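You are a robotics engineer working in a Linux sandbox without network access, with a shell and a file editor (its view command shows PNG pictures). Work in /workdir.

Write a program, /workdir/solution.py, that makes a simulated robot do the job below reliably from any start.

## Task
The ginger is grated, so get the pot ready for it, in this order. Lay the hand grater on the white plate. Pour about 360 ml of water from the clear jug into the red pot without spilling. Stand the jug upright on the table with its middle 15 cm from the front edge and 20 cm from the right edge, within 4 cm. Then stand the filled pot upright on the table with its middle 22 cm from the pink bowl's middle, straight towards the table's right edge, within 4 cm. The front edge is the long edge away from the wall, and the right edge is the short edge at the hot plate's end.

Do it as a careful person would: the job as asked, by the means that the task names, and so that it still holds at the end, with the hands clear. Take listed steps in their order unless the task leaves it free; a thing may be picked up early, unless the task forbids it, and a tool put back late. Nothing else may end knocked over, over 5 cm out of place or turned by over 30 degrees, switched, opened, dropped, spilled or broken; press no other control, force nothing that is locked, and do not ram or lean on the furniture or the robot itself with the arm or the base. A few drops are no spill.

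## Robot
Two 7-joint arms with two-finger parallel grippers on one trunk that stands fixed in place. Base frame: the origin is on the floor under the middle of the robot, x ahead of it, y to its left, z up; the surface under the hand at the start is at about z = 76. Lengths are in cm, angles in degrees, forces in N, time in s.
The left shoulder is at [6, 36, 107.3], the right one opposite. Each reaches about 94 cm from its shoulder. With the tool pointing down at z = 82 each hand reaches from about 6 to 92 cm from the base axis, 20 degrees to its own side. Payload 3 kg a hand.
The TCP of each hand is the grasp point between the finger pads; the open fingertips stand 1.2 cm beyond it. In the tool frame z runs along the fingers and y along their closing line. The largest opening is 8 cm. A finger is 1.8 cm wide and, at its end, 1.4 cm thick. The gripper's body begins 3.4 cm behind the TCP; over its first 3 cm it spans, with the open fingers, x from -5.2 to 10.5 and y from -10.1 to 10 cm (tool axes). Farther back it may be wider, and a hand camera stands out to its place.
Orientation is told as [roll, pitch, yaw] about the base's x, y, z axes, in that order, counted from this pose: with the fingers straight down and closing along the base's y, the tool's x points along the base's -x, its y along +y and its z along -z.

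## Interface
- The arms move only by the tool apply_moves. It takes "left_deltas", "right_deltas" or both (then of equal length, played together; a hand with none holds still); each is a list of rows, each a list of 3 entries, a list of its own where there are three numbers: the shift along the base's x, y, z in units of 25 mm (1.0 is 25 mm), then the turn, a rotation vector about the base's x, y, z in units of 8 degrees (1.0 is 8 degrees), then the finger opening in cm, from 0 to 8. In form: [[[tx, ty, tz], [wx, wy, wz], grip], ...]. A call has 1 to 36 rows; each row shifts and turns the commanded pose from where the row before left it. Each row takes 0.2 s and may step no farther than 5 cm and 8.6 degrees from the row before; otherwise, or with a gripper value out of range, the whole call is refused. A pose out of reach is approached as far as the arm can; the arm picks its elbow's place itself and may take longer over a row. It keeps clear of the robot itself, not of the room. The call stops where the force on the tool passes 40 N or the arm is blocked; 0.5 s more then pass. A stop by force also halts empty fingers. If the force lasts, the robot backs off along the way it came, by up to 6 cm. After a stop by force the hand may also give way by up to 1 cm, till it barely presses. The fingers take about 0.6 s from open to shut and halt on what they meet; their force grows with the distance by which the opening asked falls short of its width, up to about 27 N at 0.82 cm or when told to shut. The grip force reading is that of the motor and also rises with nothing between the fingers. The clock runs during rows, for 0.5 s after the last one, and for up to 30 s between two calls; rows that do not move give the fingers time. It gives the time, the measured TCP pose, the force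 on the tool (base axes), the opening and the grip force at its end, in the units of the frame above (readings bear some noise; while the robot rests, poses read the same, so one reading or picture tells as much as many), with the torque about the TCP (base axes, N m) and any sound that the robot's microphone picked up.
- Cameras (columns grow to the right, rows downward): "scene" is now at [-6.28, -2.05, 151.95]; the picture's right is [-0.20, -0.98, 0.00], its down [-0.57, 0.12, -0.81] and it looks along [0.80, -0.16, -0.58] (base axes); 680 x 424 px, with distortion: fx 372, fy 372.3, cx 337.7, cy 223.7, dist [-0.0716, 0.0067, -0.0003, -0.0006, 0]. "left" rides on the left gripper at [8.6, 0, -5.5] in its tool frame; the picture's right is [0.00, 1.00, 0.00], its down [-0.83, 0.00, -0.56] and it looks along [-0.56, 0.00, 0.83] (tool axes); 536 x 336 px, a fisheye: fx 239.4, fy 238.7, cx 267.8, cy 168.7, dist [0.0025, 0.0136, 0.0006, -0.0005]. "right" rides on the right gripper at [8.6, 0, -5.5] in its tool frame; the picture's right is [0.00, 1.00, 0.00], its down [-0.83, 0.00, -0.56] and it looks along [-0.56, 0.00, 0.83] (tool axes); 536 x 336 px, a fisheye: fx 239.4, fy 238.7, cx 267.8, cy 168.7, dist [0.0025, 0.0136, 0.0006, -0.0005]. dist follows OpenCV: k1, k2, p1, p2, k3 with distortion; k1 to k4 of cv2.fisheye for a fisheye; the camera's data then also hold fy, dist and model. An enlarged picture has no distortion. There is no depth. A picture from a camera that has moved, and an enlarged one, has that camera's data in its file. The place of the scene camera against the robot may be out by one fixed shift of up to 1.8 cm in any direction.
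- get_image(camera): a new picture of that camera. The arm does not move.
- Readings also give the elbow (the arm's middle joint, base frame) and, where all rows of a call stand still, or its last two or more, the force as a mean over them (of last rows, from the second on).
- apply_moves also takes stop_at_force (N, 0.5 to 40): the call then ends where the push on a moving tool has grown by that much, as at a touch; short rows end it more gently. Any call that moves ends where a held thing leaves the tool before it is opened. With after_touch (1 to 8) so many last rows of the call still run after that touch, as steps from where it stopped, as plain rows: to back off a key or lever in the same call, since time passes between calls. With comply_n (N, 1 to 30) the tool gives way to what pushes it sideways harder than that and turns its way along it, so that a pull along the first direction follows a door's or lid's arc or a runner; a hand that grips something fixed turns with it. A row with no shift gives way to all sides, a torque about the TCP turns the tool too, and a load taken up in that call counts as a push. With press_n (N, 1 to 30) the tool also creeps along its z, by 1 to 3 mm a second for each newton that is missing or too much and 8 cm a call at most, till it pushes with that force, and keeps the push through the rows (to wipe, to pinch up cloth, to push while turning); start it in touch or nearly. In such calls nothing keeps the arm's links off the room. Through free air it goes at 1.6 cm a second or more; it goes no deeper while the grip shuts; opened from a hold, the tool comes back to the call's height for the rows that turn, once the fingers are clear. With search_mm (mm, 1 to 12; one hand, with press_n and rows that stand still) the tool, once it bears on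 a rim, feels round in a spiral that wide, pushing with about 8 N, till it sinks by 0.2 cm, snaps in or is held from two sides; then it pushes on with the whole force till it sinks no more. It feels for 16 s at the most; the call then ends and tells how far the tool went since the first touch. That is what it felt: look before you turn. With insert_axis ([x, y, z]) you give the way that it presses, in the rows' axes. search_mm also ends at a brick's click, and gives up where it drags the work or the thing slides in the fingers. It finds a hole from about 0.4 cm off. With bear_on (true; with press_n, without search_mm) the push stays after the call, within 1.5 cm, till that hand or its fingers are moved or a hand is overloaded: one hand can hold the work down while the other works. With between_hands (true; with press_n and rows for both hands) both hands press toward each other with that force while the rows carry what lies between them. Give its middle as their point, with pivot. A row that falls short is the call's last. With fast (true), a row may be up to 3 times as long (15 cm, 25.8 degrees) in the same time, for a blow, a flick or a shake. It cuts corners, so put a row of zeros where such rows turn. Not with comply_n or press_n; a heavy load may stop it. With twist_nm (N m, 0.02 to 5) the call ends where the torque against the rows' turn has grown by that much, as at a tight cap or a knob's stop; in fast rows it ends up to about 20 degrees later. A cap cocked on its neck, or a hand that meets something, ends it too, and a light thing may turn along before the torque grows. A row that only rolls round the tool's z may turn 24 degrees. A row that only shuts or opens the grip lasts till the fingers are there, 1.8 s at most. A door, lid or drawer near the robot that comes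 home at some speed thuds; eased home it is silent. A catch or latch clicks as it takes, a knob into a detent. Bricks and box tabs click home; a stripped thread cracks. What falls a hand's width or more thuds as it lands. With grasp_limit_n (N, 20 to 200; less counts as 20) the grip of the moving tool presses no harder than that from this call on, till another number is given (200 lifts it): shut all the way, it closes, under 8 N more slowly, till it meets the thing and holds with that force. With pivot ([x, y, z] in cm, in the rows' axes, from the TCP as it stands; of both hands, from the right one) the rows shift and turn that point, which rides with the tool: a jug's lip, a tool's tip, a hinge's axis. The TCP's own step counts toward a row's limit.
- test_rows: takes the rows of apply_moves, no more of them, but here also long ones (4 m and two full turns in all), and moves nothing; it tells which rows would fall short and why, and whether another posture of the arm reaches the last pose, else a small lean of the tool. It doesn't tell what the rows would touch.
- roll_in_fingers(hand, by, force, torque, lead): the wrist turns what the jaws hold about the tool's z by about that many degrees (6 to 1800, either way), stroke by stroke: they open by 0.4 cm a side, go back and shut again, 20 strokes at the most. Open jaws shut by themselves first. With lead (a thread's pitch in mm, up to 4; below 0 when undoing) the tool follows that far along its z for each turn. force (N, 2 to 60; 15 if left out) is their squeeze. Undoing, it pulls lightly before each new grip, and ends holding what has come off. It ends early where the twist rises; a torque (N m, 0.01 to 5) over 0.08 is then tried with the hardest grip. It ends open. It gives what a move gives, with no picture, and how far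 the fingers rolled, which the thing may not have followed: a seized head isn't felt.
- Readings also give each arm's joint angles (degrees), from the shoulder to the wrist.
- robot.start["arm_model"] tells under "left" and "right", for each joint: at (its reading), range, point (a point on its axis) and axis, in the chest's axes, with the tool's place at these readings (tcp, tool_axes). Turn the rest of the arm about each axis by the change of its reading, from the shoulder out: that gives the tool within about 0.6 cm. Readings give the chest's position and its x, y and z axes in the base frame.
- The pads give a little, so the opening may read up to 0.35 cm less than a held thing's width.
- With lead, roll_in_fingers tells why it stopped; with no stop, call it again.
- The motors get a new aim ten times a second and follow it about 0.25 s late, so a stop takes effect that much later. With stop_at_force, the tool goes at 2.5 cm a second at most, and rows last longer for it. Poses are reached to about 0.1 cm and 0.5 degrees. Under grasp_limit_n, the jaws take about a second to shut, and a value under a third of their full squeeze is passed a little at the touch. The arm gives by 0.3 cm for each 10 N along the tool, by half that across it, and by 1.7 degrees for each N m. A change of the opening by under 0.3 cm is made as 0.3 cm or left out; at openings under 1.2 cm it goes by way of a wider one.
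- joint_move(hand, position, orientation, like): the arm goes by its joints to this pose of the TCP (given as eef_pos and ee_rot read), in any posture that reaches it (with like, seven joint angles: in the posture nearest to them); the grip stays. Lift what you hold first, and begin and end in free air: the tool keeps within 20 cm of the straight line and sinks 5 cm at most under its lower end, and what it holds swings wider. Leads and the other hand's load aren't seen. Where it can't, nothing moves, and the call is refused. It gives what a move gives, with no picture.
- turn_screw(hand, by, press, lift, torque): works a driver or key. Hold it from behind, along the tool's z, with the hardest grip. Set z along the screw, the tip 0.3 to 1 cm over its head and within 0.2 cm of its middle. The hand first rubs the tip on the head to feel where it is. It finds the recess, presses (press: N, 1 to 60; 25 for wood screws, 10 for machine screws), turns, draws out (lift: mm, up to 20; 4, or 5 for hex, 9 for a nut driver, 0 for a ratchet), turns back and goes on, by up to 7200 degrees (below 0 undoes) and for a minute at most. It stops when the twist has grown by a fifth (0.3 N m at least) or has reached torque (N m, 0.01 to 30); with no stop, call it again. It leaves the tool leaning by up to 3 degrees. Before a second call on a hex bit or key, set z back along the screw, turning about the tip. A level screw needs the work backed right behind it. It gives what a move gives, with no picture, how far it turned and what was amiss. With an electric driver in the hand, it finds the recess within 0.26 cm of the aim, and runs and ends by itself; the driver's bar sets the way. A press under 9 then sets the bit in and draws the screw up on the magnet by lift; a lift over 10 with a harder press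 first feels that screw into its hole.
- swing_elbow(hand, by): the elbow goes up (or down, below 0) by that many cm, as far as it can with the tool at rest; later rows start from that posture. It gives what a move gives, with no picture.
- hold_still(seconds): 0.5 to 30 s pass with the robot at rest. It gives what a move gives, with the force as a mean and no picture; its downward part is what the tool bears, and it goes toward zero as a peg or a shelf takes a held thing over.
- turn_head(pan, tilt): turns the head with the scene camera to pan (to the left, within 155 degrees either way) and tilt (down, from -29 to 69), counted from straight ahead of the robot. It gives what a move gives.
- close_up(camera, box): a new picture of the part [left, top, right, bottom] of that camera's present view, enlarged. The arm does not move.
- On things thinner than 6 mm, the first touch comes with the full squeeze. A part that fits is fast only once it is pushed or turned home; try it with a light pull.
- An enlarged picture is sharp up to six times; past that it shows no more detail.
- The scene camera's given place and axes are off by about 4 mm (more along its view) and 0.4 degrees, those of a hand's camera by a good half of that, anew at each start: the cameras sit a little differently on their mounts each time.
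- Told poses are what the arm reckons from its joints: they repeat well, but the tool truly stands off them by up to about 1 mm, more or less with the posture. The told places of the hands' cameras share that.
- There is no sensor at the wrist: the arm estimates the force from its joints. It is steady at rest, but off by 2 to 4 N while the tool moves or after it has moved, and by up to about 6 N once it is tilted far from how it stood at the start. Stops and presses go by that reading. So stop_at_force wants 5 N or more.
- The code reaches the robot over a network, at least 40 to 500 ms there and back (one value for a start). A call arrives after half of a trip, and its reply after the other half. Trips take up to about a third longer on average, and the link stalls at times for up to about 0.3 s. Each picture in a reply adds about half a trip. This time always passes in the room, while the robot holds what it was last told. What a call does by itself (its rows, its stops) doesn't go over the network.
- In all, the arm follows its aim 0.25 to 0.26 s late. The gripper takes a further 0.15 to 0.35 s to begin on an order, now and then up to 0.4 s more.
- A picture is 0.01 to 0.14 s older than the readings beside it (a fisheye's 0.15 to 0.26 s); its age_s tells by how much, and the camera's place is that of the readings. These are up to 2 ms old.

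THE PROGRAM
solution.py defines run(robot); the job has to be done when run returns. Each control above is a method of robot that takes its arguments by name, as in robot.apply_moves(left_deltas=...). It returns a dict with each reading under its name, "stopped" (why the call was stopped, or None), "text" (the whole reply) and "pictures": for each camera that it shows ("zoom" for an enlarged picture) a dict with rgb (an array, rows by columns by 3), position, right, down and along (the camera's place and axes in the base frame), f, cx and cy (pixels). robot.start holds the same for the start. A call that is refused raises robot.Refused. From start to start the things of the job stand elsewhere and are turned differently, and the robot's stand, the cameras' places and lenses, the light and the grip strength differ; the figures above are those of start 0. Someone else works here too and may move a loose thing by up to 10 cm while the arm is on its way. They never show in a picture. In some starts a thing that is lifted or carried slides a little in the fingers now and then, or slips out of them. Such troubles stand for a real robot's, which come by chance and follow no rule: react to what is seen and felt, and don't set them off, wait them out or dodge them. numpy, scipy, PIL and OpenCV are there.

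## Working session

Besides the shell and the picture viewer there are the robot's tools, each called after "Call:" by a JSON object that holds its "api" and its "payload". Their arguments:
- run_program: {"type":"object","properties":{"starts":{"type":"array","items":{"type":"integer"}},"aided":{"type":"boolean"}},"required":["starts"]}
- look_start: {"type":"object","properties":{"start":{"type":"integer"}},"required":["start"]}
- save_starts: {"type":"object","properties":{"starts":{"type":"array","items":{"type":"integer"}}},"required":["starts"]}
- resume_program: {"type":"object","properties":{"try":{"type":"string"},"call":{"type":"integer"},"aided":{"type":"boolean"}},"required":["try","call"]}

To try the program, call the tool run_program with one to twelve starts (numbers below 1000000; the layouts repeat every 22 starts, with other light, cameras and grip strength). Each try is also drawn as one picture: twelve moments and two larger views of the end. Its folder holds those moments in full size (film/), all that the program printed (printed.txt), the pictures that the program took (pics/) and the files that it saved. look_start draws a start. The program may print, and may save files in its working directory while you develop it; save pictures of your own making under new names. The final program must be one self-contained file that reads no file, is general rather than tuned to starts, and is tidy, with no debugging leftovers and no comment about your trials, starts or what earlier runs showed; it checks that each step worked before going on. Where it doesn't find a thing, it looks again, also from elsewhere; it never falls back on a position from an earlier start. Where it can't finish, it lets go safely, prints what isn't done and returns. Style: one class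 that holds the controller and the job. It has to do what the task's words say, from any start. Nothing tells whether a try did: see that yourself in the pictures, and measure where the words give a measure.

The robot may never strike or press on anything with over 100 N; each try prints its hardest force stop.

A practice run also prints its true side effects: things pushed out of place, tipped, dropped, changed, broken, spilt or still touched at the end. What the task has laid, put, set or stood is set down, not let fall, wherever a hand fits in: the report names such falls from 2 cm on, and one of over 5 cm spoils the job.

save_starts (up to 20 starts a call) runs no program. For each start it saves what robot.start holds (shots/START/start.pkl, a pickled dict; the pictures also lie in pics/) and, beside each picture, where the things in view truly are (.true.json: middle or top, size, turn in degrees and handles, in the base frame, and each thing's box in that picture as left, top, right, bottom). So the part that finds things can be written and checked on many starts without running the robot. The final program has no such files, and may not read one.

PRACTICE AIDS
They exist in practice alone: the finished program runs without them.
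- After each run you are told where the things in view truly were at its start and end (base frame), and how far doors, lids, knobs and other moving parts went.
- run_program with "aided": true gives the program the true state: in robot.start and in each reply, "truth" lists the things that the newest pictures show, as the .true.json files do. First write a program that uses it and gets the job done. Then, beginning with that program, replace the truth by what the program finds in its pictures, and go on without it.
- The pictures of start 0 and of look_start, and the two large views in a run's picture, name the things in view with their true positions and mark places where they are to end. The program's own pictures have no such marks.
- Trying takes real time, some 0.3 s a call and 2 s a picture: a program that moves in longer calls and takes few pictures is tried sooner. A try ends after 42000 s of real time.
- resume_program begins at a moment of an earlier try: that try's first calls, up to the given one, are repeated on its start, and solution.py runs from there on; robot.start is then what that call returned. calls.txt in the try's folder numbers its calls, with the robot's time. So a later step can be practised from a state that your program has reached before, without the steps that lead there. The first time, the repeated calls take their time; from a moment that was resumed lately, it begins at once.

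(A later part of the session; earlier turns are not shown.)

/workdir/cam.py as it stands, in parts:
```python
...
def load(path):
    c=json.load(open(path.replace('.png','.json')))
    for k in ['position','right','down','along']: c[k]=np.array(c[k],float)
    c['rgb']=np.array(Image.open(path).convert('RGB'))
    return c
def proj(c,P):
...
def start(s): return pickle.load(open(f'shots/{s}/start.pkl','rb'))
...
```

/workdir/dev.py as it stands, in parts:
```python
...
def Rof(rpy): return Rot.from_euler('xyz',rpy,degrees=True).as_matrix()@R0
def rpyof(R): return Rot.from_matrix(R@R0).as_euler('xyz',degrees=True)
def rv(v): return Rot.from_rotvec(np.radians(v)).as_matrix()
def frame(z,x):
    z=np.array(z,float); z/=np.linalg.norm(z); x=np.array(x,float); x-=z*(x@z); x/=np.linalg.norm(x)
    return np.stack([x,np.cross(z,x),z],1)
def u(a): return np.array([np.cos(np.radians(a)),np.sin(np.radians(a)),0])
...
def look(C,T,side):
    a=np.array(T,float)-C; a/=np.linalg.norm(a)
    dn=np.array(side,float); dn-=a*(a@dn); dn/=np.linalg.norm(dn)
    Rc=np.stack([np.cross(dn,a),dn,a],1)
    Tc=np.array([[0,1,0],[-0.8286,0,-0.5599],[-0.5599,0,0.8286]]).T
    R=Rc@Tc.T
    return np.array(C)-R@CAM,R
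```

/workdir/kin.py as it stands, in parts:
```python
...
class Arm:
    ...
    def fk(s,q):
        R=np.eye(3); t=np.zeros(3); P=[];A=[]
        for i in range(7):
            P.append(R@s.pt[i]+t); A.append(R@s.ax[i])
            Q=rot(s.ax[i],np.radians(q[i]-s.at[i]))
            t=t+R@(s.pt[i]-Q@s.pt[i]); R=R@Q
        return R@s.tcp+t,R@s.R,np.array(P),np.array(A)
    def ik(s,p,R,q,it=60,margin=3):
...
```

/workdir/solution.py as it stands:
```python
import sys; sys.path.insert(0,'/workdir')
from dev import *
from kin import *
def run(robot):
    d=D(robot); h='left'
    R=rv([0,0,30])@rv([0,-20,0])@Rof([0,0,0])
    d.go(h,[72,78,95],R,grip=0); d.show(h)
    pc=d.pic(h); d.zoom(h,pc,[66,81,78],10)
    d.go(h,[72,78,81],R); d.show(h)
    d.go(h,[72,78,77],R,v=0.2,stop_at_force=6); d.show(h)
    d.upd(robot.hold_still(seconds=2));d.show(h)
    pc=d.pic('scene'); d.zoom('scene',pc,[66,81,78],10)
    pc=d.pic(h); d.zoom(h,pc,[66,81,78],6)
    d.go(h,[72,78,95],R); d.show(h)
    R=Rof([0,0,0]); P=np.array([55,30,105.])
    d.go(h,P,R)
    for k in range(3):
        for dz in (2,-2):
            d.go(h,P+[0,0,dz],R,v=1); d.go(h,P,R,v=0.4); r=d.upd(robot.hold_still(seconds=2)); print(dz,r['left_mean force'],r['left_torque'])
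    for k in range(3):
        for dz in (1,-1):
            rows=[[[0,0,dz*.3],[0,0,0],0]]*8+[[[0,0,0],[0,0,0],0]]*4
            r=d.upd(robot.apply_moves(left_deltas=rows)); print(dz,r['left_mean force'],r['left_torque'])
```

```bash
cd /workdir; cat layouts.py; python -c "
import pickle,numpy as np
np.set_printoptions(precision=1,suppress=True)
L=pickle.load(open('L.pkl','rb'))
for i in (L if isinstance(L,dict) else range(len(L))):
    print(i,{k:(np.round(v,1).tolist() if v is not None else None) for k,v in L[i].items()})
"
```

```text
from cam import *
L={}
for s in range(22):
    T=truth(s)
    if s+22<40:
        for k,v in truth(s+22).items(): T.setdefault(k,v)
    c=start(s)['pictures']['scene']
    hsv=cv2.cvtColor(c['rgb'],cv2.COLOR_RGB2HSV)
    m=(hsv[...,0]>145)&(hsv[...,0]<174)&(hsv[...,1]>150)&(hsv[...,2]>40)
    n,l,st,ce=cv2.connectedComponentsWithStats(m.astype(np.uint8)); k=1+np.argmax(st[1:,4]); b=hit(c,ce[k],80.3)[0]
    if 'pink plastic bowl' in T: b=np.array(T['pink plastic bowl']['centre'])
    t=np.array(T['dark wooden table']['top'])
    j=T['water jug']; p=T['red milk pot']; g=T['hand grater']
    L[s]=dict(front=t[0]-42.5,right=t[1]-75,bowl=b[:2],plate=np.array(T['side plate']['centre'][:2]),
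      jug=(np.array(j['centre'])-2.45*u(j['yaw']))[:2],jyaw=j['yaw'],pot=(np.array(p['centre'])-6.25*u(p['yaw']))[:2],pyaw=p['yaw'],gr=np.array(g['centre'][:2]),gyaw=g['yaw'])
pickle.dump(L,open('L.pkl','wb'))
im=np.full((4*330,6*280,3),255,np.uint8); k=2.6
for s,l in L.items():
    o=np.array([280*(s%6),330*(s//6)])
    f=lambda p:tuple((o+[(58-p[1])*k*0.88,(125-p[0])*k*0.88+20]).astype(int).tolist())
    K=k*0.88
    F,Rr=l['front'],l['right']
    cv2.rectangle(im,f((F,57)),f((min(F+85,125),Rr)),(150,100,50),1)
    cv2.rectangle(im,f((F+50.5,Rr+47.5)),f((F+77.5,Rr+1.5)),(0,0,0),2)
    cv2.circle(im,f((F+34.5,Rr+9)),int(4.5*K),(0,160,0),2)
    cv2.circle(im,f(l['bowl']),int(6.4*K),(255,0,255),2); cv2.circle(im,f(l['plate']),int(9*K),(130,130,130),2)
    cv2.circle(im,f(l['jug']),int(6*K),(0,0,255),2); cv2.line(im,f(l['jug']),f(l['jug']+11.2*u(l['jyaw'])[:2]),(0,0,255),3)
    cv2.circle(im,f(l['pot']),int(6.2*K),(255,0,0),2); cv2.line(im,f(l['pot']),f(l['pot']+18.7*u(l['pyaw'])[:2]),(255,0,0),3)
    cv2.line(im,f(l['gr']),f(l['gr']+9*u(l['gyaw'])[:2]),(180,180,0),11);cv2.line(im,f(l['gr']),f(l['gr']-11*u(l['gyaw'])[:2]),(0,0,0),4)
    cv2.circle(im,f((F+15,Rr+20)),int(6*K),(150,150,255),1); cv2.circle(im,f(l['bowl']-[0,22]),int(6*K),(255,150,150),1)
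    for y in (36,-36): cv2.circle(im,f((6,y)),8,(0,0,0),1)
    cv2.putText(im,str(s),f((15,5)),0,.7,(0,0,0),2)
    print(s,F,Rr,l['bowl'].round(1),'goal-pot dist',np.linalg.norm(l['bowl']-[0,22]-l['pot']).round(1),'jug-goal',np.linalg.norm(l['jug']-[F+15,Rr+20]).round(1), 'jug-pot',np.linalg.norm(l['jug']-l['pot']).round(1))
Image.fromarray(im).save('o.png')
0 {'front': 48.0, 'right': -50.0, 'bowl': [91.7, 28.9], 'plate': [66.0, 22.9], 'jug': [56.5, -10.5], 'jyaw': -83.0, 'pot': [85.2, -11.3], 'pyaw': -92.0, 'gr': [67.7, 1.7], 'gyaw': 5.0}
1 {'front': 38.0, 'right': -55.0, 'bowl': [87.4, 24.2], 'plate': [55.9, 33.5], 'jug': [59.2, 12.9], 'jyaw': 171.0, 'pot': [74.1, -6.5], 'pyaw': -69.0, 'gr': [74.6, 20.9], 'gyaw': 88.0}
2 {'front': 23.0, 'right': -50.0, 'bowl': [67.3, 43.9], 'plate': [30.1, 23.2], 'jug': [39.7, -8.8], 'jyaw': 98.0, 'pot': [57.5, -4.9], 'pyaw': -98.0, 'gr': [75.2, 13.8], 'gyaw': -38.0}
3 {'front': 38.0, 'right': -55.0, 'bowl': [92.4, 27.7], 'plate': [49.6, 33.0], 'jug': [49.2, -1.4], 'jyaw': 71.0, 'pot': [71.6, 3.5], 'pyaw': -76.0, 'gr': [70.8, 36.4], 'gyaw': 104.0}
4 {'front': 48.0, 'right': -50.0, 'bowl': [86.4, 45.1], 'plate': [59.3, 21.1], 'jug': [62.3, -21.6], 'jyaw': -171.0, 'pot': [82.5, -2.4], 'pyaw': -98.0, 'gr': [83.4, 17.8], 'gyaw': 147.0}
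5 {'front': 33.0, 'right': -50.0, 'bowl': [86.7, 29.6], 'plate': [46.5, 22.1], 'jug': [45.0, -3.7], 'jyaw': -177.0, 'pot': [72.0, -5.1], 'pyaw': 177.0, 'gr': [67.6, 21.7], 'gyaw': 98.0}
6 {'front': 38.0, 'right': -50.0, 'bowl': [74.8, 41.5], 'plate': [46.6, 33.6], 'jug': [46.8, -10.1], 'jyaw': 96.0, 'pot': [68.4, 4.0], 'pyaw': -62.0, 'gr': [78.9, 22.4], 'gyaw': -20.0}
7 {'front': 43.0, 'right': -45.0, 'bowl': [97.4, 34.0], 'plate': [60.3, 34.7], 'jug': [54.7, -12.5], 'jyaw': 176.0, 'pot': [77.5, -10.3], 'pyaw': -98.0, 'gr': [82.4, 12.1], 'gyaw': 173.0}
8 {'front': 38.0, 'right': -50.0, 'bowl': [82.8, 27.0], 'plate': [55.8, 32.3], 'jug': [52.2, -14.4], 'jyaw': -99.0, 'pot': [72.5, -14.2], 'pyaw': -98.0, 'gr': [52.5, 6.5], 'gyaw': 45.0}
9 {'front': 43.0, 'right': -50.0, 'bowl': [87.6, 29.7], 'plate': [58.3, 9.9], 'jug': [53.8, -13.6], 'jyaw': -81.0, 'pot': [77.5, -15.1], 'pyaw': -98.0, 'gr': [83.5, 5.0], 'gyaw': 61.0}
10 {'front': 38.0, 'right': -55.0, 'bowl': [74.8, 45.2], 'plate': [59.2, 22.9], 'jug': [54.0, -12.0], 'jyaw': -172.0, 'pot': [72.5, 0.6], 'pyaw': -98.0, 'gr': [89.7, 16.0], 'gyaw': -75.0}
11 {'front': 33.0, 'right': -60.0, 'bowl': [84.8, 16.7], 'plate': [43.5, 15.8], 'jug': [39.1, -14.9], 'jyaw': 12.0, 'pot': [67.5, -9.6], 'pyaw': -98.0, 'gr': [69.9, 27.5], 'gyaw': 94.0}
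12 {'front': 48.0, 'right': -55.0, 'bowl': [89.9, 40.5], 'plate': [59.9, 18.3], 'jug': [58.4, -19.7], 'jyaw': -85.0, 'pot': [68.8, -4.3], 'pyaw': -2.0, 'gr': [91.0, 24.7], 'gyaw': 154.0}
13 {'front': 38.0, 'right': -50.0, 'bowl': [92.6, 27.9], 'plate': [53.2, 34.0], 'jug': [54.9, -2.2], 'jyaw': 102.0, 'pot': [72.5, 1.0], 'pyaw': -98.0, 'gr': [74.5, 39.4], 'gyaw': 110.0}
14 {'front': 33.0, 'right': -60.0, 'bowl': [86.5, 21.7], 'plate': [52.6, 26.0], 'jug': [43.2, 1.3], 'jyaw': -63.0, 'pot': [63.5, -0.7], 'pyaw': 2.0, 'gr': [71.2, 33.2], 'gyaw': 84.0}
15 {'front': 43.0, 'right': -55.0, 'bowl': [82.0, 34.8], 'plate': [57.6, 16.2], 'jug': [55.4, -20.6], 'jyaw': -176.0, 'pot': [77.5, -14.1], 'pyaw': -64.0, 'gr': [92.3, 10.9], 'gyaw': 132.0}
16 {'front': 43.0, 'right': -50.0, 'bowl': [93.2, 38.1], 'plate': [51.9, 15.7], 'jug': [48.9, -17.7], 'jyaw': 98.0, 'pot': [79.2, 1.3], 'pyaw': -94.0, 'gr': [89.6, 20.1], 'gyaw': -31.0}
17 {'front': 18.0, 'right': -55.0, 'bowl': [61.4, 29.4], 'plate': [39.1, 34.1], 'jug': [29.6, -26.3], 'jyaw': -62.0, 'pot': [58.6, -14.5], 'pyaw': -98.0, 'gr': [71.4, 7.5], 'gyaw': -146.0}
18 {'front': 38.0, 'right': -45.0, 'bowl': [82.2, 33.7], 'plate': [51.8, 36.0], 'jug': [46.4, -20.4], 'jyaw': -98.0, 'pot': [72.5, -10.5], 'pyaw': -98.0, 'gr': [78.5, 11.4], 'gyaw': -16.0}
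19 {'front': 43.0, 'right': -50.0, 'bowl': [92.6, 33.9], 'plate': [55.8, 15.9], 'jug': [57.0, -10.6], 'jyaw': -90.0, 'pot': [77.5, -13.2], 'pyaw': -98.0, 'gr': [86.9, 12.2], 'gyaw': -26.0}
20 {'front': 43.0, 'right': -45.0, 'bowl': [89.1, 64.1], 'plate': [61.5, 36.1], 'jug': [52.6, 0.1], 'jyaw': 155.0, 'pot': [77.5, 14.9], 'pyaw': -98.0, 'gr': [85.5, 37.2], 'gyaw': 121.0}
21 {'front': 38.0, 'right': -55.0, 'bowl': [86.7, 32.0], 'plate': [50.6, 30.6], 'jug': [49.4, -8.5], 'jyaw': 3.0, 'pot': [78.7, -18.2], 'pyaw': -98.0, 'gr': [76.9, 9.1], 'gyaw': 11.0}
```

```bash
cd /workdir; python layouts.py >/dev/null; ls runs; ls runs/*|head -40
```

```text
003_start0
004_start2
005_start0
006_start0
007_start0
008_start0
008_start22
008_start44
008_start66
009_start4
010_start14
runs/003_start0:
calls.txt
film
film.png
pics
printed.txt
solution.py

runs/004_start2:
pics

runs/005_start0:
calls.txt
film
film.png
pics
printed.txt
solution.py

runs/006_start0:
calls.txt
film
film.png
pics
printed.txt
solution.py

runs/007_start0:
calls.txt
film
film.png
pics
printed.txt
solution.py

runs/008_start0:
calls.txt
film
film.png
pics
```

View /workdir/o.png

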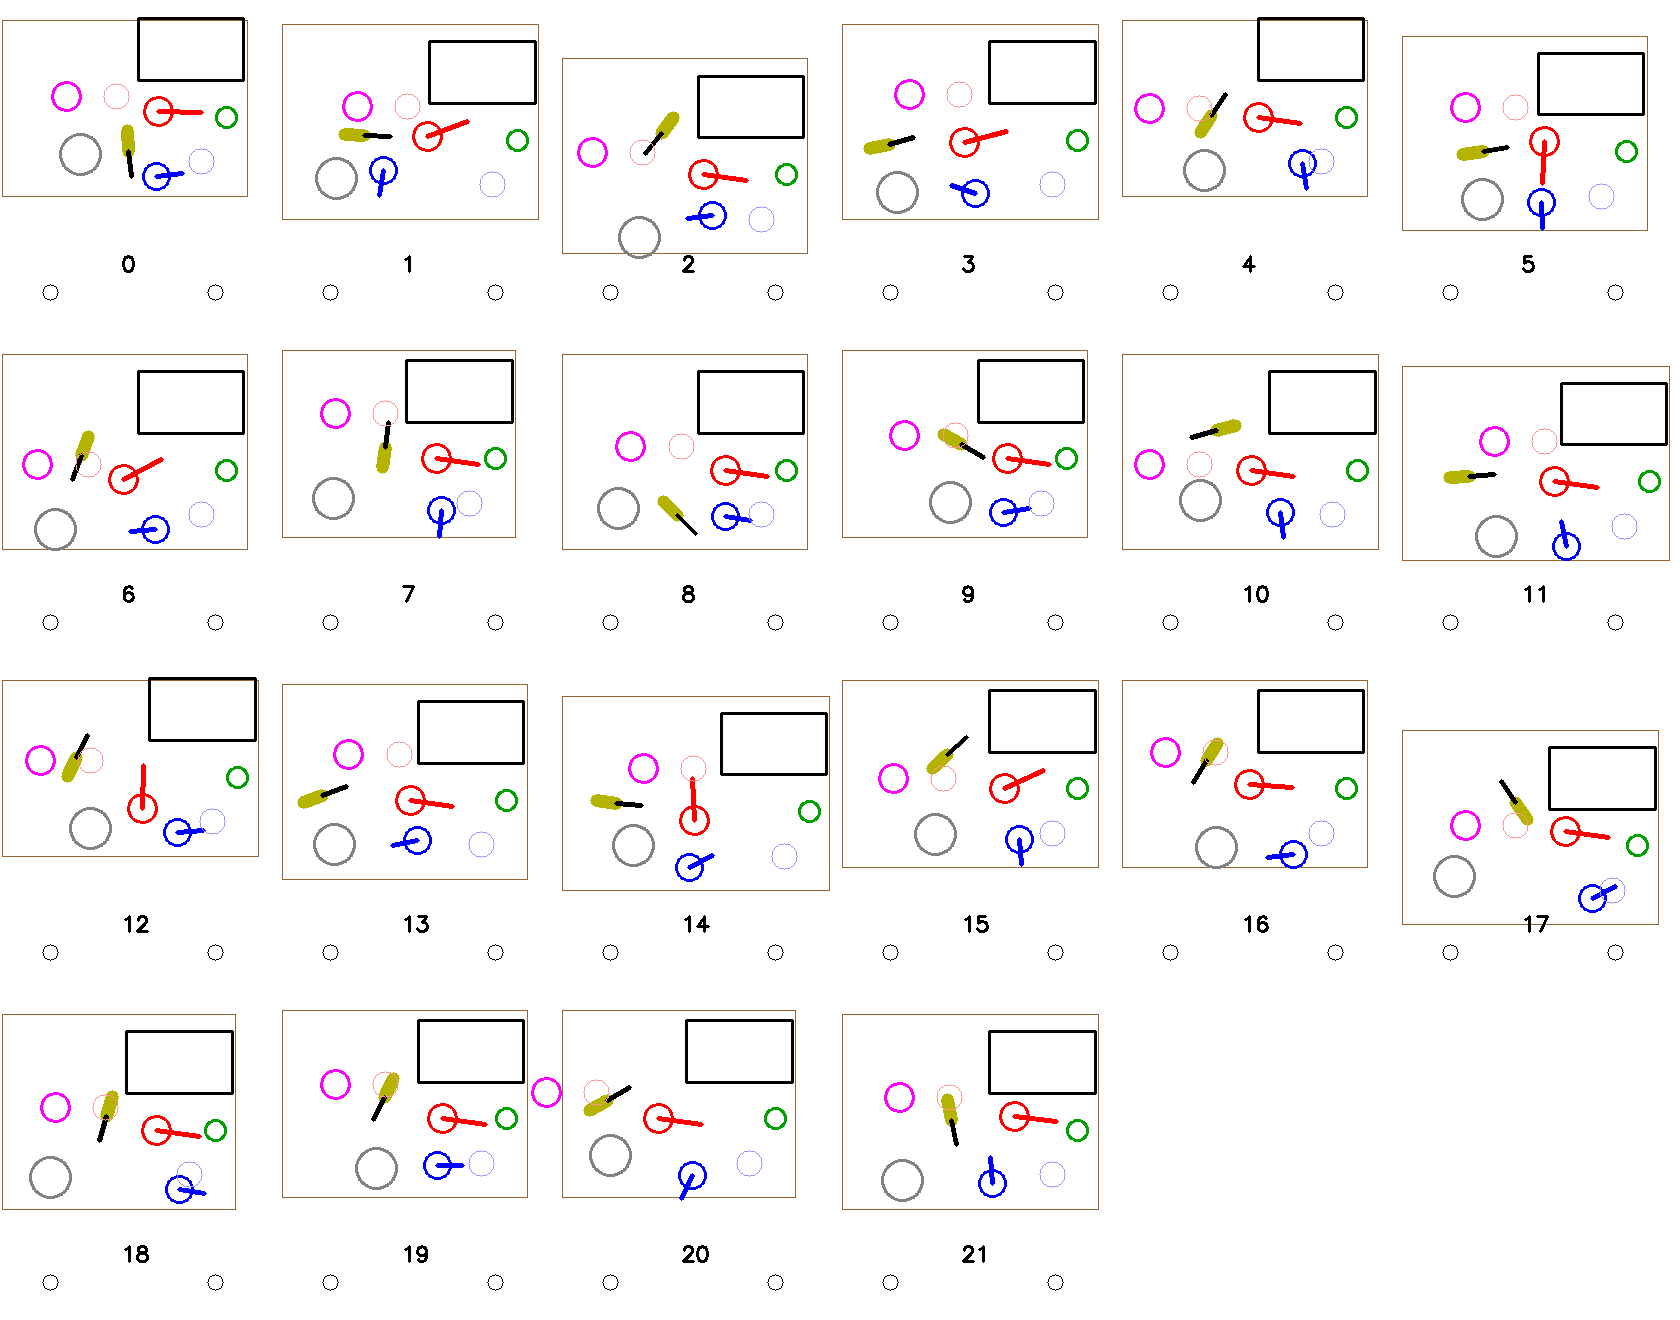

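View /workdir/start0/pics/000_scene.png

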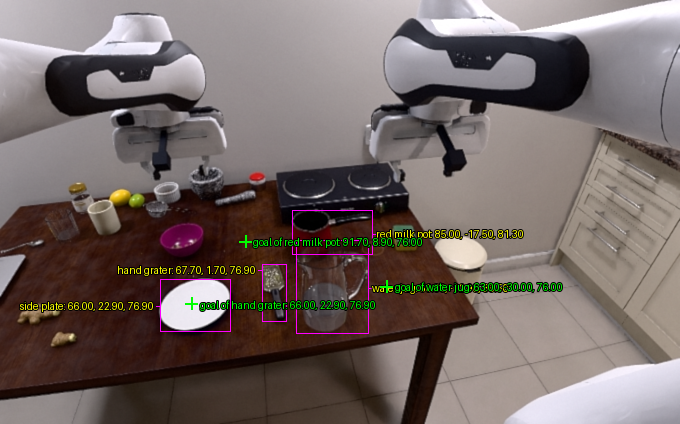

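```bash
cd /workdir; python -c "
from cam import *
from kin import *
from dev import *
np.set_printoptions(precision=2,suppress=True,linewidth=150)
s=start(0)
for h in ('left','right'):
    m=s['arm_model'][h]
    for k,v in m.items(): print(h,k,v)
A=Arm(s['arm_model']['left'])
t,R,P,Ax=A.fk(np.zeros(7)); print(t,R,P,Ax,sep='\n')
print([k for k in s])
"; cat runs/009_start4/solution.py
```

```text
left at [12.79, 8.23, 5.72, 93.22, -0.8, 78.66, 18.8]
left range [[-164.0, 164.0], [-99.0, 99.0], [-164.0, 164.0], [6.0, 174.0], [-164.0, 164.0], [-33.0, 179.0], [-209.0, 119.0]]
left point [[6.0, 36.0, 0.0], [6.0, 36.0, 0.0], [10.41, 35.0, 31.27], [18.15, 32.4, 30.1], [55.41, 19.97, 30.59], [55.41, 19.97, 30.59], [63.73, 17.16, 19.88]]
left axis [[0.0, 0.0, -1.0], [0.2215, 0.9752, 0.0], [-0.1396, 0.0317, -0.9897], [0.3165, 0.9485, -0.0143], [-0.9289, 0.313, 0.1978], [0.3192, 0.9477, -0.0006], [0.0013, 0.0002, 1.0]]
left slides [False, False, False, False, False, False, False]
left tcp [63.72, 17.16, 9.88]
left tool_axes [[-1.0, -0.0033, 0.0013], [-0.0033, 1.0, -0.0002], [-0.0013, -0.0002, -1.0]]
right at [5.41, -24.89, 4.66, 124.06, 1.95, 80.76, 9.26]
right range [[-164.0, 164.0], [-99.0, 99.0], [-164.0, 164.0], [6.0, 174.0], [-164.0, 164.0], [-33.0, 179.0], [-209.0, 119.0]]
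right point [[6.0, -36.0, 0.0], [6.0, -36.0, 0.0], [-7.24, -37.25, 28.67], [0.12, -35.88, 32.13], [38.79, -29.25, 34.1], [38.79, -29.25, 34.1], [47.47, -27.83, 23.39]]
right axis [[0.0, 0.0, 1.0], [-0.0942, 0.9956, 0.0], [-0.4189, -0.0396, 0.9072], [-0.1673, 0.9853, -0.0342], [0.974, 0.1598, -0.1606], [-0.162, 0.9868, -0.0005], [0.0, -0.0005, -1.0]]
right slides [False, False, False, False, False, False, False]
right tcp [47.47, -27.84, 13.39]
right tool_axes [[-1.0, -0.001, 0.0], [-0.001, 1.0, -0.0005], [0.0, -0.0005, -1.0]]
[ -2.8   36.   198.01]
[[ 1.  0. -0.]
 [-0.  1. -0.]
 [ 0.  0.  1.]]
[[  6.    36.   107.3 ]
 [  6.    36.   107.3 ]
 [  6.    36.   138.9 ]
 [ 14.25  36.   138.9 ]
 [  6.    36.   177.31]
 [  6.    36.   177.31]
 [ -2.8   36.   188.01]]
[[ 0.  0. -1.]
 [ 0.  1.  0.]
 [-0. -0. -1.]
 [ 0.  1. -0.]
 [-0.  0. -1.]
 [ 0.  1.  0.]
 [ 0.  0. -1.]]
['stopped', 'text', 'time', 'left_eef_pos', 'left_ee_rot', 'left_ft_force', 'left_torque', 'left_width', 'left_finger_force', 'left_joint angles', 'left_elbow', 'right_eef_pos', 'right_ee_rot', 'right_ft_force', 'right_torque', 'right_width', 'right_finger_force', 'right_joint angles', 'right_elbow', 'chest position', 'chest axes', 'head pan, tilt', 'pictures', 'arm_model']
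import sys; sys.path.insert(0,'/workdir')
from dev import *
from kin import *
def look(C,T,side):
    a=np.array(T,float)-C; a/=np.linalg.norm(a)
    dn=np.array(side,float); dn-=a*(a@dn); dn/=np.linalg.norm(dn)
    Rc=np.stack([np.cross(dn,a),dn,a],1)
    Tc=np.array([[0,1,0],[-0.8286,0,-0.5599],[-0.5599,0,0.8286]]).T
    R=Rc@Tc.T
    return np.array(C)-R@CAM,R
def run(robot):
    d=D(robot); h='right'
    arm=Arm(robot.start['arm_model'][h]); larm=Arm(robot.start['arm_model']['left'])
    def jug():
        d.pic('scene'); t=d.T('water jug'); print('   jug',t['centre'],t['yaw'],t['tilt'],t['foot_top_z'],t['handles']); return t
    t=jug(); e=u(t['yaw']); A=np.array(t['centre'])-2.45*e; A[2]=76
    p=d.T('red milk pot'); POT=np.array(p['centre'])-6.25*u(p['yaw']); POT[2]=76
    lp,lR=look(POT+[-14,20,34],POT+[-5,0,10],Z)
    d.go('left',lp,lR); d.show('left')
    psi=9
    z=u(t['yaw']-90-psi); R=frame(z,e); P=A+7.4*e+12.7*Z-0.3*z
    pre=P-z*7
    q,err=arm.ik(pre+Z*20,R,[-14.5,34,-8.4,115,67,97,-63]); print(q.round(),err)
    d.jm(h,pre+Z*20,R,like=q); d.show(h,'jm')
    d.go(h,pre,R,grip=4); d.show(h,'pre'); d.pic(h)
    d.go(h,P,R,v=1); d.show(h,'at'); jug(); d.pic(h)
    P=P-0.3*e
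    d.go(h,P,R,v=.1,grip=8); d.show(h,'spread'); jug(); d.pic(h)
    d.go(h,P+Z*4,R,v=0.4); d.show(h,'up4'); jug(); d.pic(h)
    d.go(h,P+Z*16,R,v=1); d.show(h,'up16'); jug()
    lip=R.T@(A-6.3*e+21*Z-P)
    def pose(th,L): 
        Q=rv(z*th)@R; return L-Q@lip,Q
    f=np.cross(z,Z)
    L=POT-2.0*f
    d.path(h,[pose(0,L-8*f+Z*36),pose(30,L-4*f+Z*29),pose(50,L+Z*21),pose(62,L+Z*16)],v=1,w=2.5); d.show(h,'62'); jug()
    for th in [66,69,72,74,76,78,80,82]:
        d.path(h,[pose(th,L+Z*max(13,16-(th-62)*0.3))],v=.3,w=.4); d.upd(robot.hold_still(seconds=2)); d.show(h,th); print(d.st['right_mean force']); jug()
        pc=d.pic('left'); d.zoom('left',pc,POT+[-7,0,10],16)
    d.path(h,[pose(62,L+Z*16),pose(50,L+Z*21),pose(30,L-4*f+Z*29),pose(0,L-8*f+Z*36),(P+Z*4,R)],v=1,w=2.5); d.show(h,'back'); jug()
    pc=d.pic('left'); d.zoom('left',pc,POT+[0,0,10],8)
    d.go(h,P,R,v=.3); d.show(h,'down'); jug()
    d.hand(h,4); d.show(h,'rel'); jug()
    d.go(h,pre,R,v=1); jug()
```

```bash
cd /workdir; tail -22 runs/009_start4/calls.txt; tail -12 runs/009_start4/printed.txt | cut -c1-330
cat > core.py <<'EOF'
import numpy as np, cv2
from scipy.spatial.transform import Rotation as Rot
from dev import Rof, rpyof, rv, frame, u, Z, look, variant
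from cam import proj, ray, hit
SH={'left':np.array([6,36,107.3]),'right':np.array([6,-36,107.3])}
def reach(h,p,R):
    z=R[:,2]; fl=p-20.7*z; out=fl-SH[h]; n=out-z*(out@z); n/=np.linalg.norm(n)
    w=fl-8.8*n; a=np.degrees(np.arctan2(np.cross(-n,R[:,0])@z,-n@R[:,0]))*(1 if h=='right' else -1)
    if a>135: a-=360
    return 71.9-np.linalg.norm(w-SH[h]),a,w
class C:
    def __init__(s,robot):
        s.r=robot; s.st=dict(robot.start); s.grip={'left':8,'right':8}
        if 'left_eef_pos' not in s.st: s.upd(robot.hold_still(seconds=0.5))
        for h in s.grip:
            if s.st[h+'_width']<7: s.grip[h]=0 if s.st[h+'_finger_force']>5 else s.st[h+'_width']
        s.aim={h:s.pose(h) for h in s.grip}
    def upd(s,r): s.st.update(r); return r
    def pose(s,h): return np.array(s.st[h+'_eef_pos']),Rof(s.st[h+'_ee_rot'])
    def T(s,n):
        for t in s.st.get('truth',[]):
            if t['name']==n: return t
    def rows(s,h,poses,v,w):
        p,R=s.aim[h]; out=[]
        for q,Q in poses:
            d=np.array(q)-p; a=np.degrees(Rot.from_matrix(Q@R.T).as_rotvec())
            n=max(1,int(np.ceil(max(np.linalg.norm(d)/v,np.linalg.norm(a)/w))))
            out+=[[(d/n/2.5).tolist(),(a/n/8).tolist(),s.grip[h]]]*n
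            p,R=np.array(q),Q
        return out
    def test(s,h,poses): return s.r.test_rows(**{h+'_deltas':s.rows(h,poses,400,170)})['text']
    def go(s,h,p,R=None,**k): return s.path(h,[(np.array(p,float),s.aim[h][1] if R is None else R)],**k)
    def path(s,h,poses,v=4.0,w=7.0,grip=None,**k):
        if grip is not None: s.grip[h]=grip
        rows=s.rows(h,poses,v,w); s.aim[h]=poses[-1]
        for i in range(0,len(rows),36):
            r=s.upd(s.r.apply_moves(**{h+'_deltas':rows[i:i+36]},**k))
            if r['stopped']: print('STOPPED',r['stopped']); s.aim[h]=s.pose(h); break
        p,R=s.pose(h); e=np.linalg.norm(p-poses[-1][0]); a=np.degrees(Rot.from_matrix(R@poses[-1][1].T).magnitude())
        if e>0.3 or a>1: print('  off by',(p-poses[-1][0]).round(2),'%.1f deg'%a)
        return r
    def hand(s,h,g,**k):
        s.grip[h]=g
        return s.upd(s.r.apply_moves(**{h+'_deltas':[[[0,0,0],[0,0,0],g]]*3},**k))
    def jm(s,h,p,R,like=None):
        if like is None:
            sp,a,w=reach(h,p,R); d=w-SH[h]; az=np.degrees(np.arctan2(d[1],d[0]))*(1 if h=='right' else -1)
            like=[az,10,0,95,0,90,a]
        r=s.upd(s.r.joint_move(hand=h,position=[float(v) for v in p],orientation=rpyof(R).tolist(),like=[float(v) for v in like]))
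        s.aim[h]=(np.array(p,float),R); return r
    def show(s,h,tag=''):
        t=s.st; print(tag,'t',t['time'],'p',t[h+'_eef_pos'],'r',t[h+'_ee_rot'],'F',t[h+'_ft_force'],'T',t[h+'_torque'],'w',t[h+'_width'],'ff',t[h+'_finger_force'],'q',t[h+'_joint angles'])
    def pic(s,c): return s.upd(s.r.get_image(camera=c))['pictures'][c]
    def zoom(s,c,pic,P,rad):
        P=np.array(P,float); d=P-pic['position']; dist=np.linalg.norm(d); uv=proj(pic,P)[0]; k=pic['f']*rad/dist
        H,W=pic['rgb'].shape[:2]
        box=[max(0,uv[0]-k),max(0,uv[1]-k),min(W-1,uv[0]+k),min(H-1,uv[1]+k)]
        return s.upd(s.r.close_up(camera=c,box=[int(b) for b in box]))['pictures']['zoom']
    def ves(s,n,c='scene',q=False):
        s.pic(c); t=s.T(n); A=np.array(t['centre'])-(2.45 if 'jug' in n else 6.25)*u(t['yaw']); A[2]=76
        if not q: print('   ',n,A[:2].round(2),t['centre'],'yaw',t['yaw'],'tilt',t.get('tilt'),t.get('foot_top_z'))
        return A,t['yaw']
EOF
cat > solution.py <<'EOF'
import sys; sys.path.insert(0,'/workdir')
from core import *
def run(robot):
    d=C(robot); h='right'; N='red milk pot'
    d.go(h,d.aim[h][0]+Z*25); d.go('left',[45,40,120],Rof([0,0,0]))
    A,y=d.ves(N)
    a=170; R=frame(-Z,u(a+90)); P=A+5.4*u(a)+9.2*Z
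    print(reach(h,P,R))
    d.jm(h,P+Z*22,R); d.show(h,'jm')
    d.go(h,P+Z*5,R,grip=4); d.go(h,P,R,v=1); d.show(h,'at'); d.pic(h)
    d.hand(h,0); d.show(h,'shut'); d.ves(N)
    d.go(h,P+Z*2,R,v=.3); d.show(h,'up'); d.ves(N); d.pic(h)
    B=np.array([74,2,76.])
    W=[]
    for k in np.linspace(0,1,7)[1:]:
        Q=rv([0,0,-97*k]); W.append((A+(B-A)*min(1,2*k)+Q@(P-A)+Z*2,Q@R))
    print(d.test(h,W))
    d.path(h,W,v=1,w=3); d.show(h,'turned'); d.ves(N)
    P,R=W[-1]; d.go(h,P-Z*2,R,v=.2); d.show(h,'down'); d.ves(N); d.hand(h,4); d.ves(N); d.go(h,P+Z*25,R); d.go(h,[40,-40,120],Rof([0,0,0]))
    h='left'; A,y=d.ves(N); e=u(y)
    p=np.radians(26); z=-e*np.sin(p)-Z*np.cos(p); R=frame(z,-e); P=A+8.8*e+8.7*Z
    print(reach(h,P,R))
    d.jm(h,P-z*25,R); d.show(h,'jm'); d.pic(h)
    d.go(h,P-z*5,R,grip=6); d.go(h,P,R,v=1); d.show(h,'at'); d.ves(N); d.pic(h)
    d.hand(h,0); d.show(h,'shut'); d.ves(N)
    d.go(h,P+Z*3,R,v=.3); d.show(h,'up'); d.ves(N); pc=d.pic('scene'); d.zoom('scene',pc,P,15)
    lp,lR=look(P+np.array([0,-28,12]),P,Z); d.go('right',lp+Z*15,Rof([0,0,-70])); 
    d.go(h,P+Z*3+[5,0,0],R,v=1); d.show(h,'moved'); d.ves(N); d.pic('right')
    d.go(h,P+[5,0,0],R,v=.2); d.show(h,'down'); d.ves(N); d.hand(h,6); d.ves(N)
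    d.go(h,P+[5,0,0]-z*10,R,v=2); d.ves(N)
EOF
```

```text
49 62.7 s close_up
50 64.3 s apply_moves
51 66.8 s hold_still
52 66.9 s get_image
53 67.0 s get_image
54 67.2 s close_up
55 69.0 s apply_moves
56 71.5 s hold_still
57 71.6 s get_image
58 71.7 s get_image
59 71.8 s close_up
60 79.6 s apply_moves
61 84.2 s apply_moves
62 84.3 s get_image
63 84.4 s get_image
64 84.5 s close_up
65 87.9 s apply_moves
66 88.0 s get_image
67 90.0 s apply_moves
68 90.1 s get_image
69 92.3 s apply_moves
70 92.4 s get_image
   jug [68.4, -3.9, 95.9] -144.0 82 [85.2, 106.5] [[70.2, -4.7, 104.2]]
82 t 71.5 p [70.4, -4.79, 100.97] r [92.0, 81.8, 2.0] F [0.5, -3.7, -10.2] T [-0.12, -0.63, -0.07] w 6.64 ff 0.3 q [2.5, 37.3, 9.7, 96.7, 93.1, 78.8, 37.3]
[0.53, -3.77, -10.29]
   jug [68.7, -3.9, 96.3] -134.0 84 [85.9, 106.7] [[70.7, -4.7, 104.5]]
  off by 0.12 cm 1.7 deg
back t 84.2 p [55.2, -23.06, 92.65] r [89.9, 1.7, 0.0] F [-1.1, -2.1, -11.6] T [0.05, 0.49, -0.13] w 6.64 ff 0.0 q [-9.0, 27.3, -0.7, 126.8, 81.4, 94.3, -62.7]
   jug [59.4, -22.2, 90.2] -174.0 4 [79.0, 101.4] [[51.7, -23.0, 93.6]]
down t 87.9 p [55.4, -23.09, 88.97] r [89.7, -0.9, -0.1] F [-1.1, -3.1, -1.6] T [-0.17, -0.4, 0.01] w 6.64 ff 0.0 q [-9.2, 32.9, -0.4, 124.2, 81.3, 93.6, -68.3]
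   jug [59.7, -22.2, 86.7] -174.0 1 [75.9, 97.4] [[51.8, -23.0, 89.7]]
rel t 90.0 p [55.41, -23.04, 88.88] r [89.9, -0.8, 0.0] F [-0.5, -4.1, -0.3] T [0.07, -0.08, -0.17] w 3.98 ff 0.1 q [-9.2, 33.1, -0.3, 124.1, 81.3, 93.7, -68.3]
   jug [59.5, -22.1, 86.5] -173.0 0 [76.0, 97.0] [[51.5, -23.0, 89.4]]
   jug [59.5, -22.1, 86.5] -173.0 0 [76.0, 97.0] [[51.5, -23.0, 89.4]]
```

Call:
{"api": "resume_program", "payload": {"try": "009_start4", "call": 70, "aided": true}}

```text
start 4: the program crashed; ended at 97 s after 4 calls; force stops 0; side effects: none; picture: runs/011_start4/film.png
truly, at the start (base frame, cm): hand grater middle [83.4, 17.8, 76.9], turned 147.0 degrees; side plate middle [59.3, 21.1, 76.9], turned 91.0 degrees; water jug middle [59.9, -22.0, 86.5], turned -171.0 degrees; red milk pot middle [81.6, -8.6, 81.3], turned -98.0 degrees; dark wooden table top [90.5, 25.0, 76.0], turned -90.0 degrees
truly, at the end (base frame, cm): hand grater middle [83.4, 17.8, 76.9], turned 147.0 degrees; side plate middle [59.3, 21.1, 76.9], turned 91.0 degrees; water jug middle [59.5, -22.1, 86.5], turned -173.0 degrees; red milk pot middle [81.6, -8.6, 81.3], turned -98.0 degrees; dark wooden table top [90.5, 25.0, 76.0], turned -90.0 degrees
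truly, parts that move: left hot plate heat dial turns from 210 (shut) to 0 (open) degrees: 210 at the start, 210 to 210 on the way, 210 at the end; right hot plate heat dial turns from 210 (shut) to 0 (open) degrees: 210 at the start, 210 to 210 on the way, 210 at the end
    red milk pot [82.47 -2.41] [81.6, -8.6, 81.3] yaw -98.0 tilt 0 [76.0, 86.7]
(np.float64(1.599436693503506), np.float64(-54.11473898847649), array([ 69.23477301,  -5.31494365, 105.9       ]))
Traceback (most recent call last):
  File "solution.py", line 9, in run
    d.jm(h,P+Z*22,R); d.show(h,'jm')
    ~~~~^^^^^^^^^^^^
  File "/workdir/core.py", line 49, in jm
    r=s.upd(s.r.joint_move(hand=h,position=[float(v) for v in p],orientation=rpyof(R).tolist(),like=[float(v) for v in like]))
            ~~~~~~~~~~~~~~^^^^^^^^^^^^^^^^^^^^^^^^^^^^^^^^^^^^^^^^^^^^^^^^^^^^^^^^^^^^^^^^^^^^^^^^^^^^^^^^^^^^^^^^^^^^^^^^^^^
Refused: it found no way there; nothing moved
```

```bash
cd /workdir; cat >> core.py <<'EOF'
def hover(h,p,R,up,spare=2):
    q=np.array(p,float)+up*Z; d=SH[h]-q; d[2]=0; d/=np.linalg.norm(d)
    while reach(h,q,R)[0]<spare: q=q+d*0.5
    return q
EOF
python - <<'EOF'
s=open('/workdir/solution.py').read()
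s=s.replace("d.jm(h,P+Z*22,R)","d.jm(h,hover(h,P,R,20),R)").replace("d.go(h,P+Z*25,R); d.go(h,[40,-40,120]","d.path(h,[(P+Z*3,R),(hover(h,P,R,22),R)]); d.go(h,[40,-40,120]")
open('/workdir/solution.py','w').write(s)
EOF
```

```text
(no output)
```

Call:
{"api": "resume_program", "payload": {"try": "009_start4", "call": 70, "aided": true}}

```text
start 4: the program ran to its end; ended at 151 s after 44 calls; force stops 0; side effects: none; picture: runs/012_start4/film.png
truly, at the start (base frame, cm): hand grater middle [83.4, 17.8, 76.9], turned 147.0 degrees; side plate middle [59.3, 21.1, 76.9], turned 91.0 degrees; water jug middle [59.9, -22.0, 86.5], turned -171.0 degrees; red milk pot middle [81.6, -8.6, 81.3], turned -98.0 degrees; dark wooden table top [90.5, 25.0, 76.0], turned -90.0 degrees
truly, at the end (base frame, cm): hand grater middle [83.4, 17.8, 76.9], turned 147.0 degrees; side plate middle [59.3, 21.1, 76.9], turned 91.0 degrees; water jug middle [59.5, -22.1, 86.5], turned -173.0 degrees; red milk pot middle [72.8, 2.1, 81.3], turned 179.0 degrees; dark wooden table top [90.5, 25.0, 76.0], turned -90.0 degrees; left hot plate heat dial middle [97.8, -14.0, 80.3], turned to 210.0 degrees (shut 210.0, open 0.0)
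truly, parts that move: left hot plate heat dial turns from 210 (shut) to 0 (open) degrees: 210 at the start, 210 to 210 on the way, 210 at the end; right hot plate heat dial turns from 210 (shut) to 0 (open) degrees: 210 at the start, 210 to 210 on the way, 210 at the end
0] degrees about the base axes)
  off by [-1.31  0.24 -0.03] 13.8 deg
turned t 114.4 p [74.27, 7.4, 87.17] r [0.2, -0.4, -3.2] F [-0.4, -0.6, -5.3] T [0.42, -0.12, -0.02] w 0.52 ff 45.3 q [34.7, 75.2, -8.2, 26.6, 8.0, 78.0, 34.2]
    red milk pot [73.95  1.99] [67.7, 2.1, 83.3] yaw 179.0 tilt 1 [77.8, 88.8]
  off by [-1.37  0.25  0.05] 13.8 deg
down t 117.1 p [74.21, 7.41, 85.25] r [0.2, -0.4, -3.2] F [-0.1, -0.7, -4.5] T [0.4, -0.17, -0.16] w 0.54 ff 45.2 q [32.6, 74.7, -0.5, 30.0, 0.3, 74.8, 35.7]
    red milk pot [73.95  1.99] [67.7, 2.1, 81.4] yaw 179.0 tilt 1 [75.9, 86.9]
    red milk pot [73.95  1.99] [67.7, 2.1, 81.3] yaw 179.0 tilt 0 [76.0, 86.7]
  off by [-1.38  0.12  0.04] 13.7 deg
  off by [-1.49  0.05 -0.02] 13.8 deg
    red milk pot [73.95  1.99] [67.7, 2.1, 81.3] yaw 179.0 tilt 0 [76.0, 86.7]
(np.float64(19.234326966369856), np.float64(-143.14419439871168), array([ 49.84189297,   7.69078678, 100.2183347 ]))
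jm t 128.3 p [54.17, 2.32, 107.18] r [0.1, 26.1, 179.0] F [-0.3, 0.6, 0.6] T [-0.04, 0.15, -0.12] w 7.99 ff 0.1 q [45.3, -1.5, -8.2, 127.0, -26.5, 35.9, -124.9]
at t 131.7 p [65.13, 2.08, 84.75] r [0.1, 25.8, 179.0] F [-0.7, -1.1, 3.3] T [0.16, 0.26, 0.08] w 5.99 ff 0.1 q [39.7, 35.2, -11.4, 111.6, -29.2, 12.9, -122.1]
    red milk pot [73.95  1.99] [67.7, 2.1, 81.3] yaw 179.0 tilt 0 [75.9, 86.7]
shut t 133.7 p [65.16, 2.15, 84.78] r [0.3, 25.8, 179.1] F [-0.7, -1.3, 3.2] T [0.1, 0.12, -0.02] w 2.56 ff 45.0 q [39.4, 35.1, -11.1, 111.6, -29.0, 12.8, -122.2]
    red milk pot [73.95  1.99] [67.7, 2.1, 81.3] yaw 179.0 tilt 0 [76.0, 86.7]
up t 136.4 p [65.09, 2.16, 87.62] r [0.0, 26.0, 179.0] F [-1.0, -0.7, -4.8] T [-0.03, 0.48, -0.12] w 2.56 ff 44.6 q [38.9, 31.5, -10.3, 112.6, -29.0, 15.5, -123.2]
    red milk pot [73.95  1.99] [67.7, 2.1, 84.2] yaw 179.0 tilt 1 [78.7, 89.6]
  off by [-1.39 -0.04  0.1 ] 13.5 deg
moved t 142.6 p [70.15, 2.14, 87.65] r [-0.1, 26.0, 178.9] F [0.1, 0.0, -4.8] T [-0.04, 0.51, 0.09] w 2.56 ff 45.0 q [33.2, 37.2, -6.1, 102.3, -25.8, 19.2, -129.1]
    red milk pot [78.95  1.99] [72.7, 2.1, 84.2] yaw 179.0 tilt 1 [78.8, 89.7]
down t 147.2 p [70.16, 2.11, 84.75] r [0.0, 26.2, 179.0] F [0.2, -1.4, -1.8] T [0.14, 0.58, 0.25] w 2.56 ff 44.8 q [33.7, 40.6, -7.0, 101.4, -27.0, 16.7, -127.2]
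    red milk pot [79.05  1.99] [72.8, 2.1, 81.3] yaw 179.0 tilt 1 [75.8, 86.8]
    red milk pot [79.05  1.99] [72.8, 2.1, 81.3] yaw 179.0 tilt 0 [75.9, 86.7]
    red milk pot [79.05  1.99] [72.8, 2.1, 81.3] yaw 179.0 tilt 0 [76.0, 86.7]
```

```bash
cd /workdir; cat > study.py <<'EOF'
from cam import *
from kin import *
from dev import *
from core import reach
A=Arm(start(0)['arm_model']['right'])
seed=[-9,33,0,124,81,94,-68]
for yaw in (135,160,185,210,235):
    print('yaw',yaw)
    for x in (30,35,40,50,63):
        row=[]
        for y in (-40,-30,-20,-5,13):
            e=u(yaw); z=u(yaw-99); R=frame(z,e); P=np.array([x,y,88.7])+7.2*e
            q,err=A.ik(P,R,seed); w=A.fk(q)[2][4]
            q2,err2=A.ik(P-7*z,R,q)
            m=min(np.min(np.minimum(v-A.lo,A.hi-v)) for v in (q,q2))
            row.append('   --     (%2d)'%(71.9-reach('right',P,R)[0]) if max(err,err2)>.3 else '%3d z%2d %d(%2d)'%(m,w[2]-76,1+np.argmin(np.minimum(q-A.lo,A.hi-q)),71.9-reach('right',P,R)[0]))
        print(x,' | '.join(row))
EOF
python study.py
```

```text
yaw 135
30    --     (13) |    --     ( 9) |    --     (12) |    --     (23) |   3 z14 5(39)
35    --     (14) |    --     (11) |    --     (14) |    --     (24) |   3 z14 5(40)
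40    --     (16) |    --     (14) |    --     (17) |   3 z16 5(27) |   3 z14 5(41)
50   5 z21 4(23) |    --     (22) |    --     (25) |   7 z17 5(33) |   3 z14 5(46)
63  22 z21 4(34) |  17 z21 5(34) |  12 z21 5(36) |   4 z19 5(43) |    --     (54)
yaw 160
30   4 z21 4(20) |    --     (13) |    --     (11) |    --     (19) |   6 z16 5(34)
35   7 z21 4(21) |    --     (15) |    --     (14) |    --     (21) |   6 z17 5(36)
40  11 z21 4(23) |    --     (18) |    --     (17) |    --     (24) |   6 z18 5(38)
50  22 z21 4(29) |  14 z21 4(25) |   8 z21 4(25) |  12 z21 5(31) |   8 z20 5(43)
63  40 z21 4(39) |  32 z21 4(36) |  28 z21 4(36) |  28 z21 5(41) |  17 z21 5(51)
yaw 185
30  18 z21 4(29) |   5 z21 4(21) |    --     (16) |    --     (18) |  13 z21 5(32)
35  22 z21 4(31) |  10 z21 4(23) |   4 z21 4(19) |   3 z21 4(21) |  17 z21 5(33)
40  27 z21 4(33) |  16 z21 4(27) |  10 z21 4(23) |   9 z21 4(24) |  22 z21 5(36)
50  40 z21 4(39) |  30 z21 4(34) |  25 z21 4(31) |  24 z21 4(32) |  36 z21 5(42)
63  56 z20 2(49) |  51 z20 4(45) |  47 z20 4(43) |  46 z20 4(44) |  50 z20 5(51)
yaw 210
30  30 z21 4(37) |  18 z21 4(29) |  11 z21 4(24) |  11 z21 4(23) |  23 z21 4(32)
35  37 z21 4(39) |  25 z21 4(33) |  18 z21 4(28) |  18 z21 4(27) |  29 z21 4(35)
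40  44 z21 4(43) |  33 z21 4(37) |  26 z21 4(32) |  26 z21 4(31) |  36 z21 4(39)
50  53 z21 4(50) |  49 z21 4(45) |  43 z21 4(41) |  42 z21 4(40) |  52 z20 4(46)
63  36 z20 2(60) |  45 z20 2(56) |  50 z20 2(53) |  53 z20 2(53) |  48 z19 2(57)
yaw 235
30  41 z21 4(43) |  31 z21 4(37) |  26 z21 4(33) |  27 z21 4(33) |  40 z21 4(40)
35  49 z21 4(47) |  40 z21 4(41) |  34 z21 4(38) |  35 z21 4(37) |  47 z20 4(43)
40  52 z21 4(51) |  49 z21 4(46) |  44 z21 4(43) |  43 z21 4(42) |  55 z20 4(47)
50  39 z21 2(59) |  47 z21 2(55) |  51 z21 2(52) |  53 z20 2(51) |  47 z19 2(56)
63    --     (70) |    --     (67) |  24 z20 2(64) |  29 z19 2(64) |  19 z18 2(67)
```

```bash
cd /workdir; cat >> core.py <<'EOF'
def view(h,T,height):
    T=np.array(T,float); d=T-SH[h]; d[2]=0; d/=np.linalg.norm(d)
    for back in np.arange(0,40,2.):
        Cc=T+height*Z-back*d
        for side in (0,180,90,-90):
            p,R=look(Cc,T,rv([0,0,side])@d); sp,a,w=reach(h,p,R)
            if 4<sp<40 and -192<a<100: return p,R
PARK={'left':np.array([36,52,118.]),'right':np.array([36,-52,118.])}
EOF
cat > solution.py <<'EOF'
import sys; sys.path.insert(0,'/workdir')
from core import *
import pickle
def run(robot):
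    d=C(robot); out={}; T={}
    def keep(k,p):
        out[k]=p
        for t in d.st.get('truth',[]): T[t['name']]=t
        return p
    for h in PARK: d.go(h,PARK[h],Rof([0,0,0]),v=4.8)
    d.upd(robot.turn_head(pan=0,tilt=46))
    c=keep('scene',d.pic('scene'))
    hsv=cv2.cvtColor(c['rgb'],cv2.COLOR_RGB2HSV)
    m=(hsv[...,0]>145)&(hsv[...,0]<174)&(hsv[...,1]>150)&(hsv[...,2]>40)
    n,l,st,ce=cv2.connectedComponentsWithStats(m.astype(np.uint8)); k=1+np.argmax(st[1:,4]); b=hit(c,ce[k],79.3)[0]
    keep('scene_z',d.upd(robot.close_up(camera='scene',box=[150,90,490,302]))['pictures']['zoom'])
    def P(n,off=0):
        t=T[n]; return np.array(t['centre'])-off*u(t['yaw'])
    def shot(h,k,Q,height,rad):
        d.jm(h,*view(h,Q,height)); c=keep(k,d.pic(h)); keep(k+'_z',d.zoom(h,c,Q,rad))
    shot('left','plate',P('side plate'),40,12)
    shot('left','grater',P('hand grater'),38,15)
    shot('left','bowl',b,36,10)
    shot('left','jug',P('water jug',2.45),42,15)
    d.jm('left',PARK['left'],Rof([0,0,0]))
    shot('right','pot',P('red milk pot',6.25),36,20)
    t=np.array(T['dark wooden table']['top'])
    d.jm('right',*view('right',[t[0]-42.5+8,t[1]-75+12,76],48)); keep('corner',d.pic('right'))
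    out['truth']=T
    pickle.dump(out,open('data.pkl','wb'))
    print({k:(v.get('centre'),v.get('yaw')) for k,v in T.items() if 'bowl' in k})
EOF
```

```text
(no output)
```

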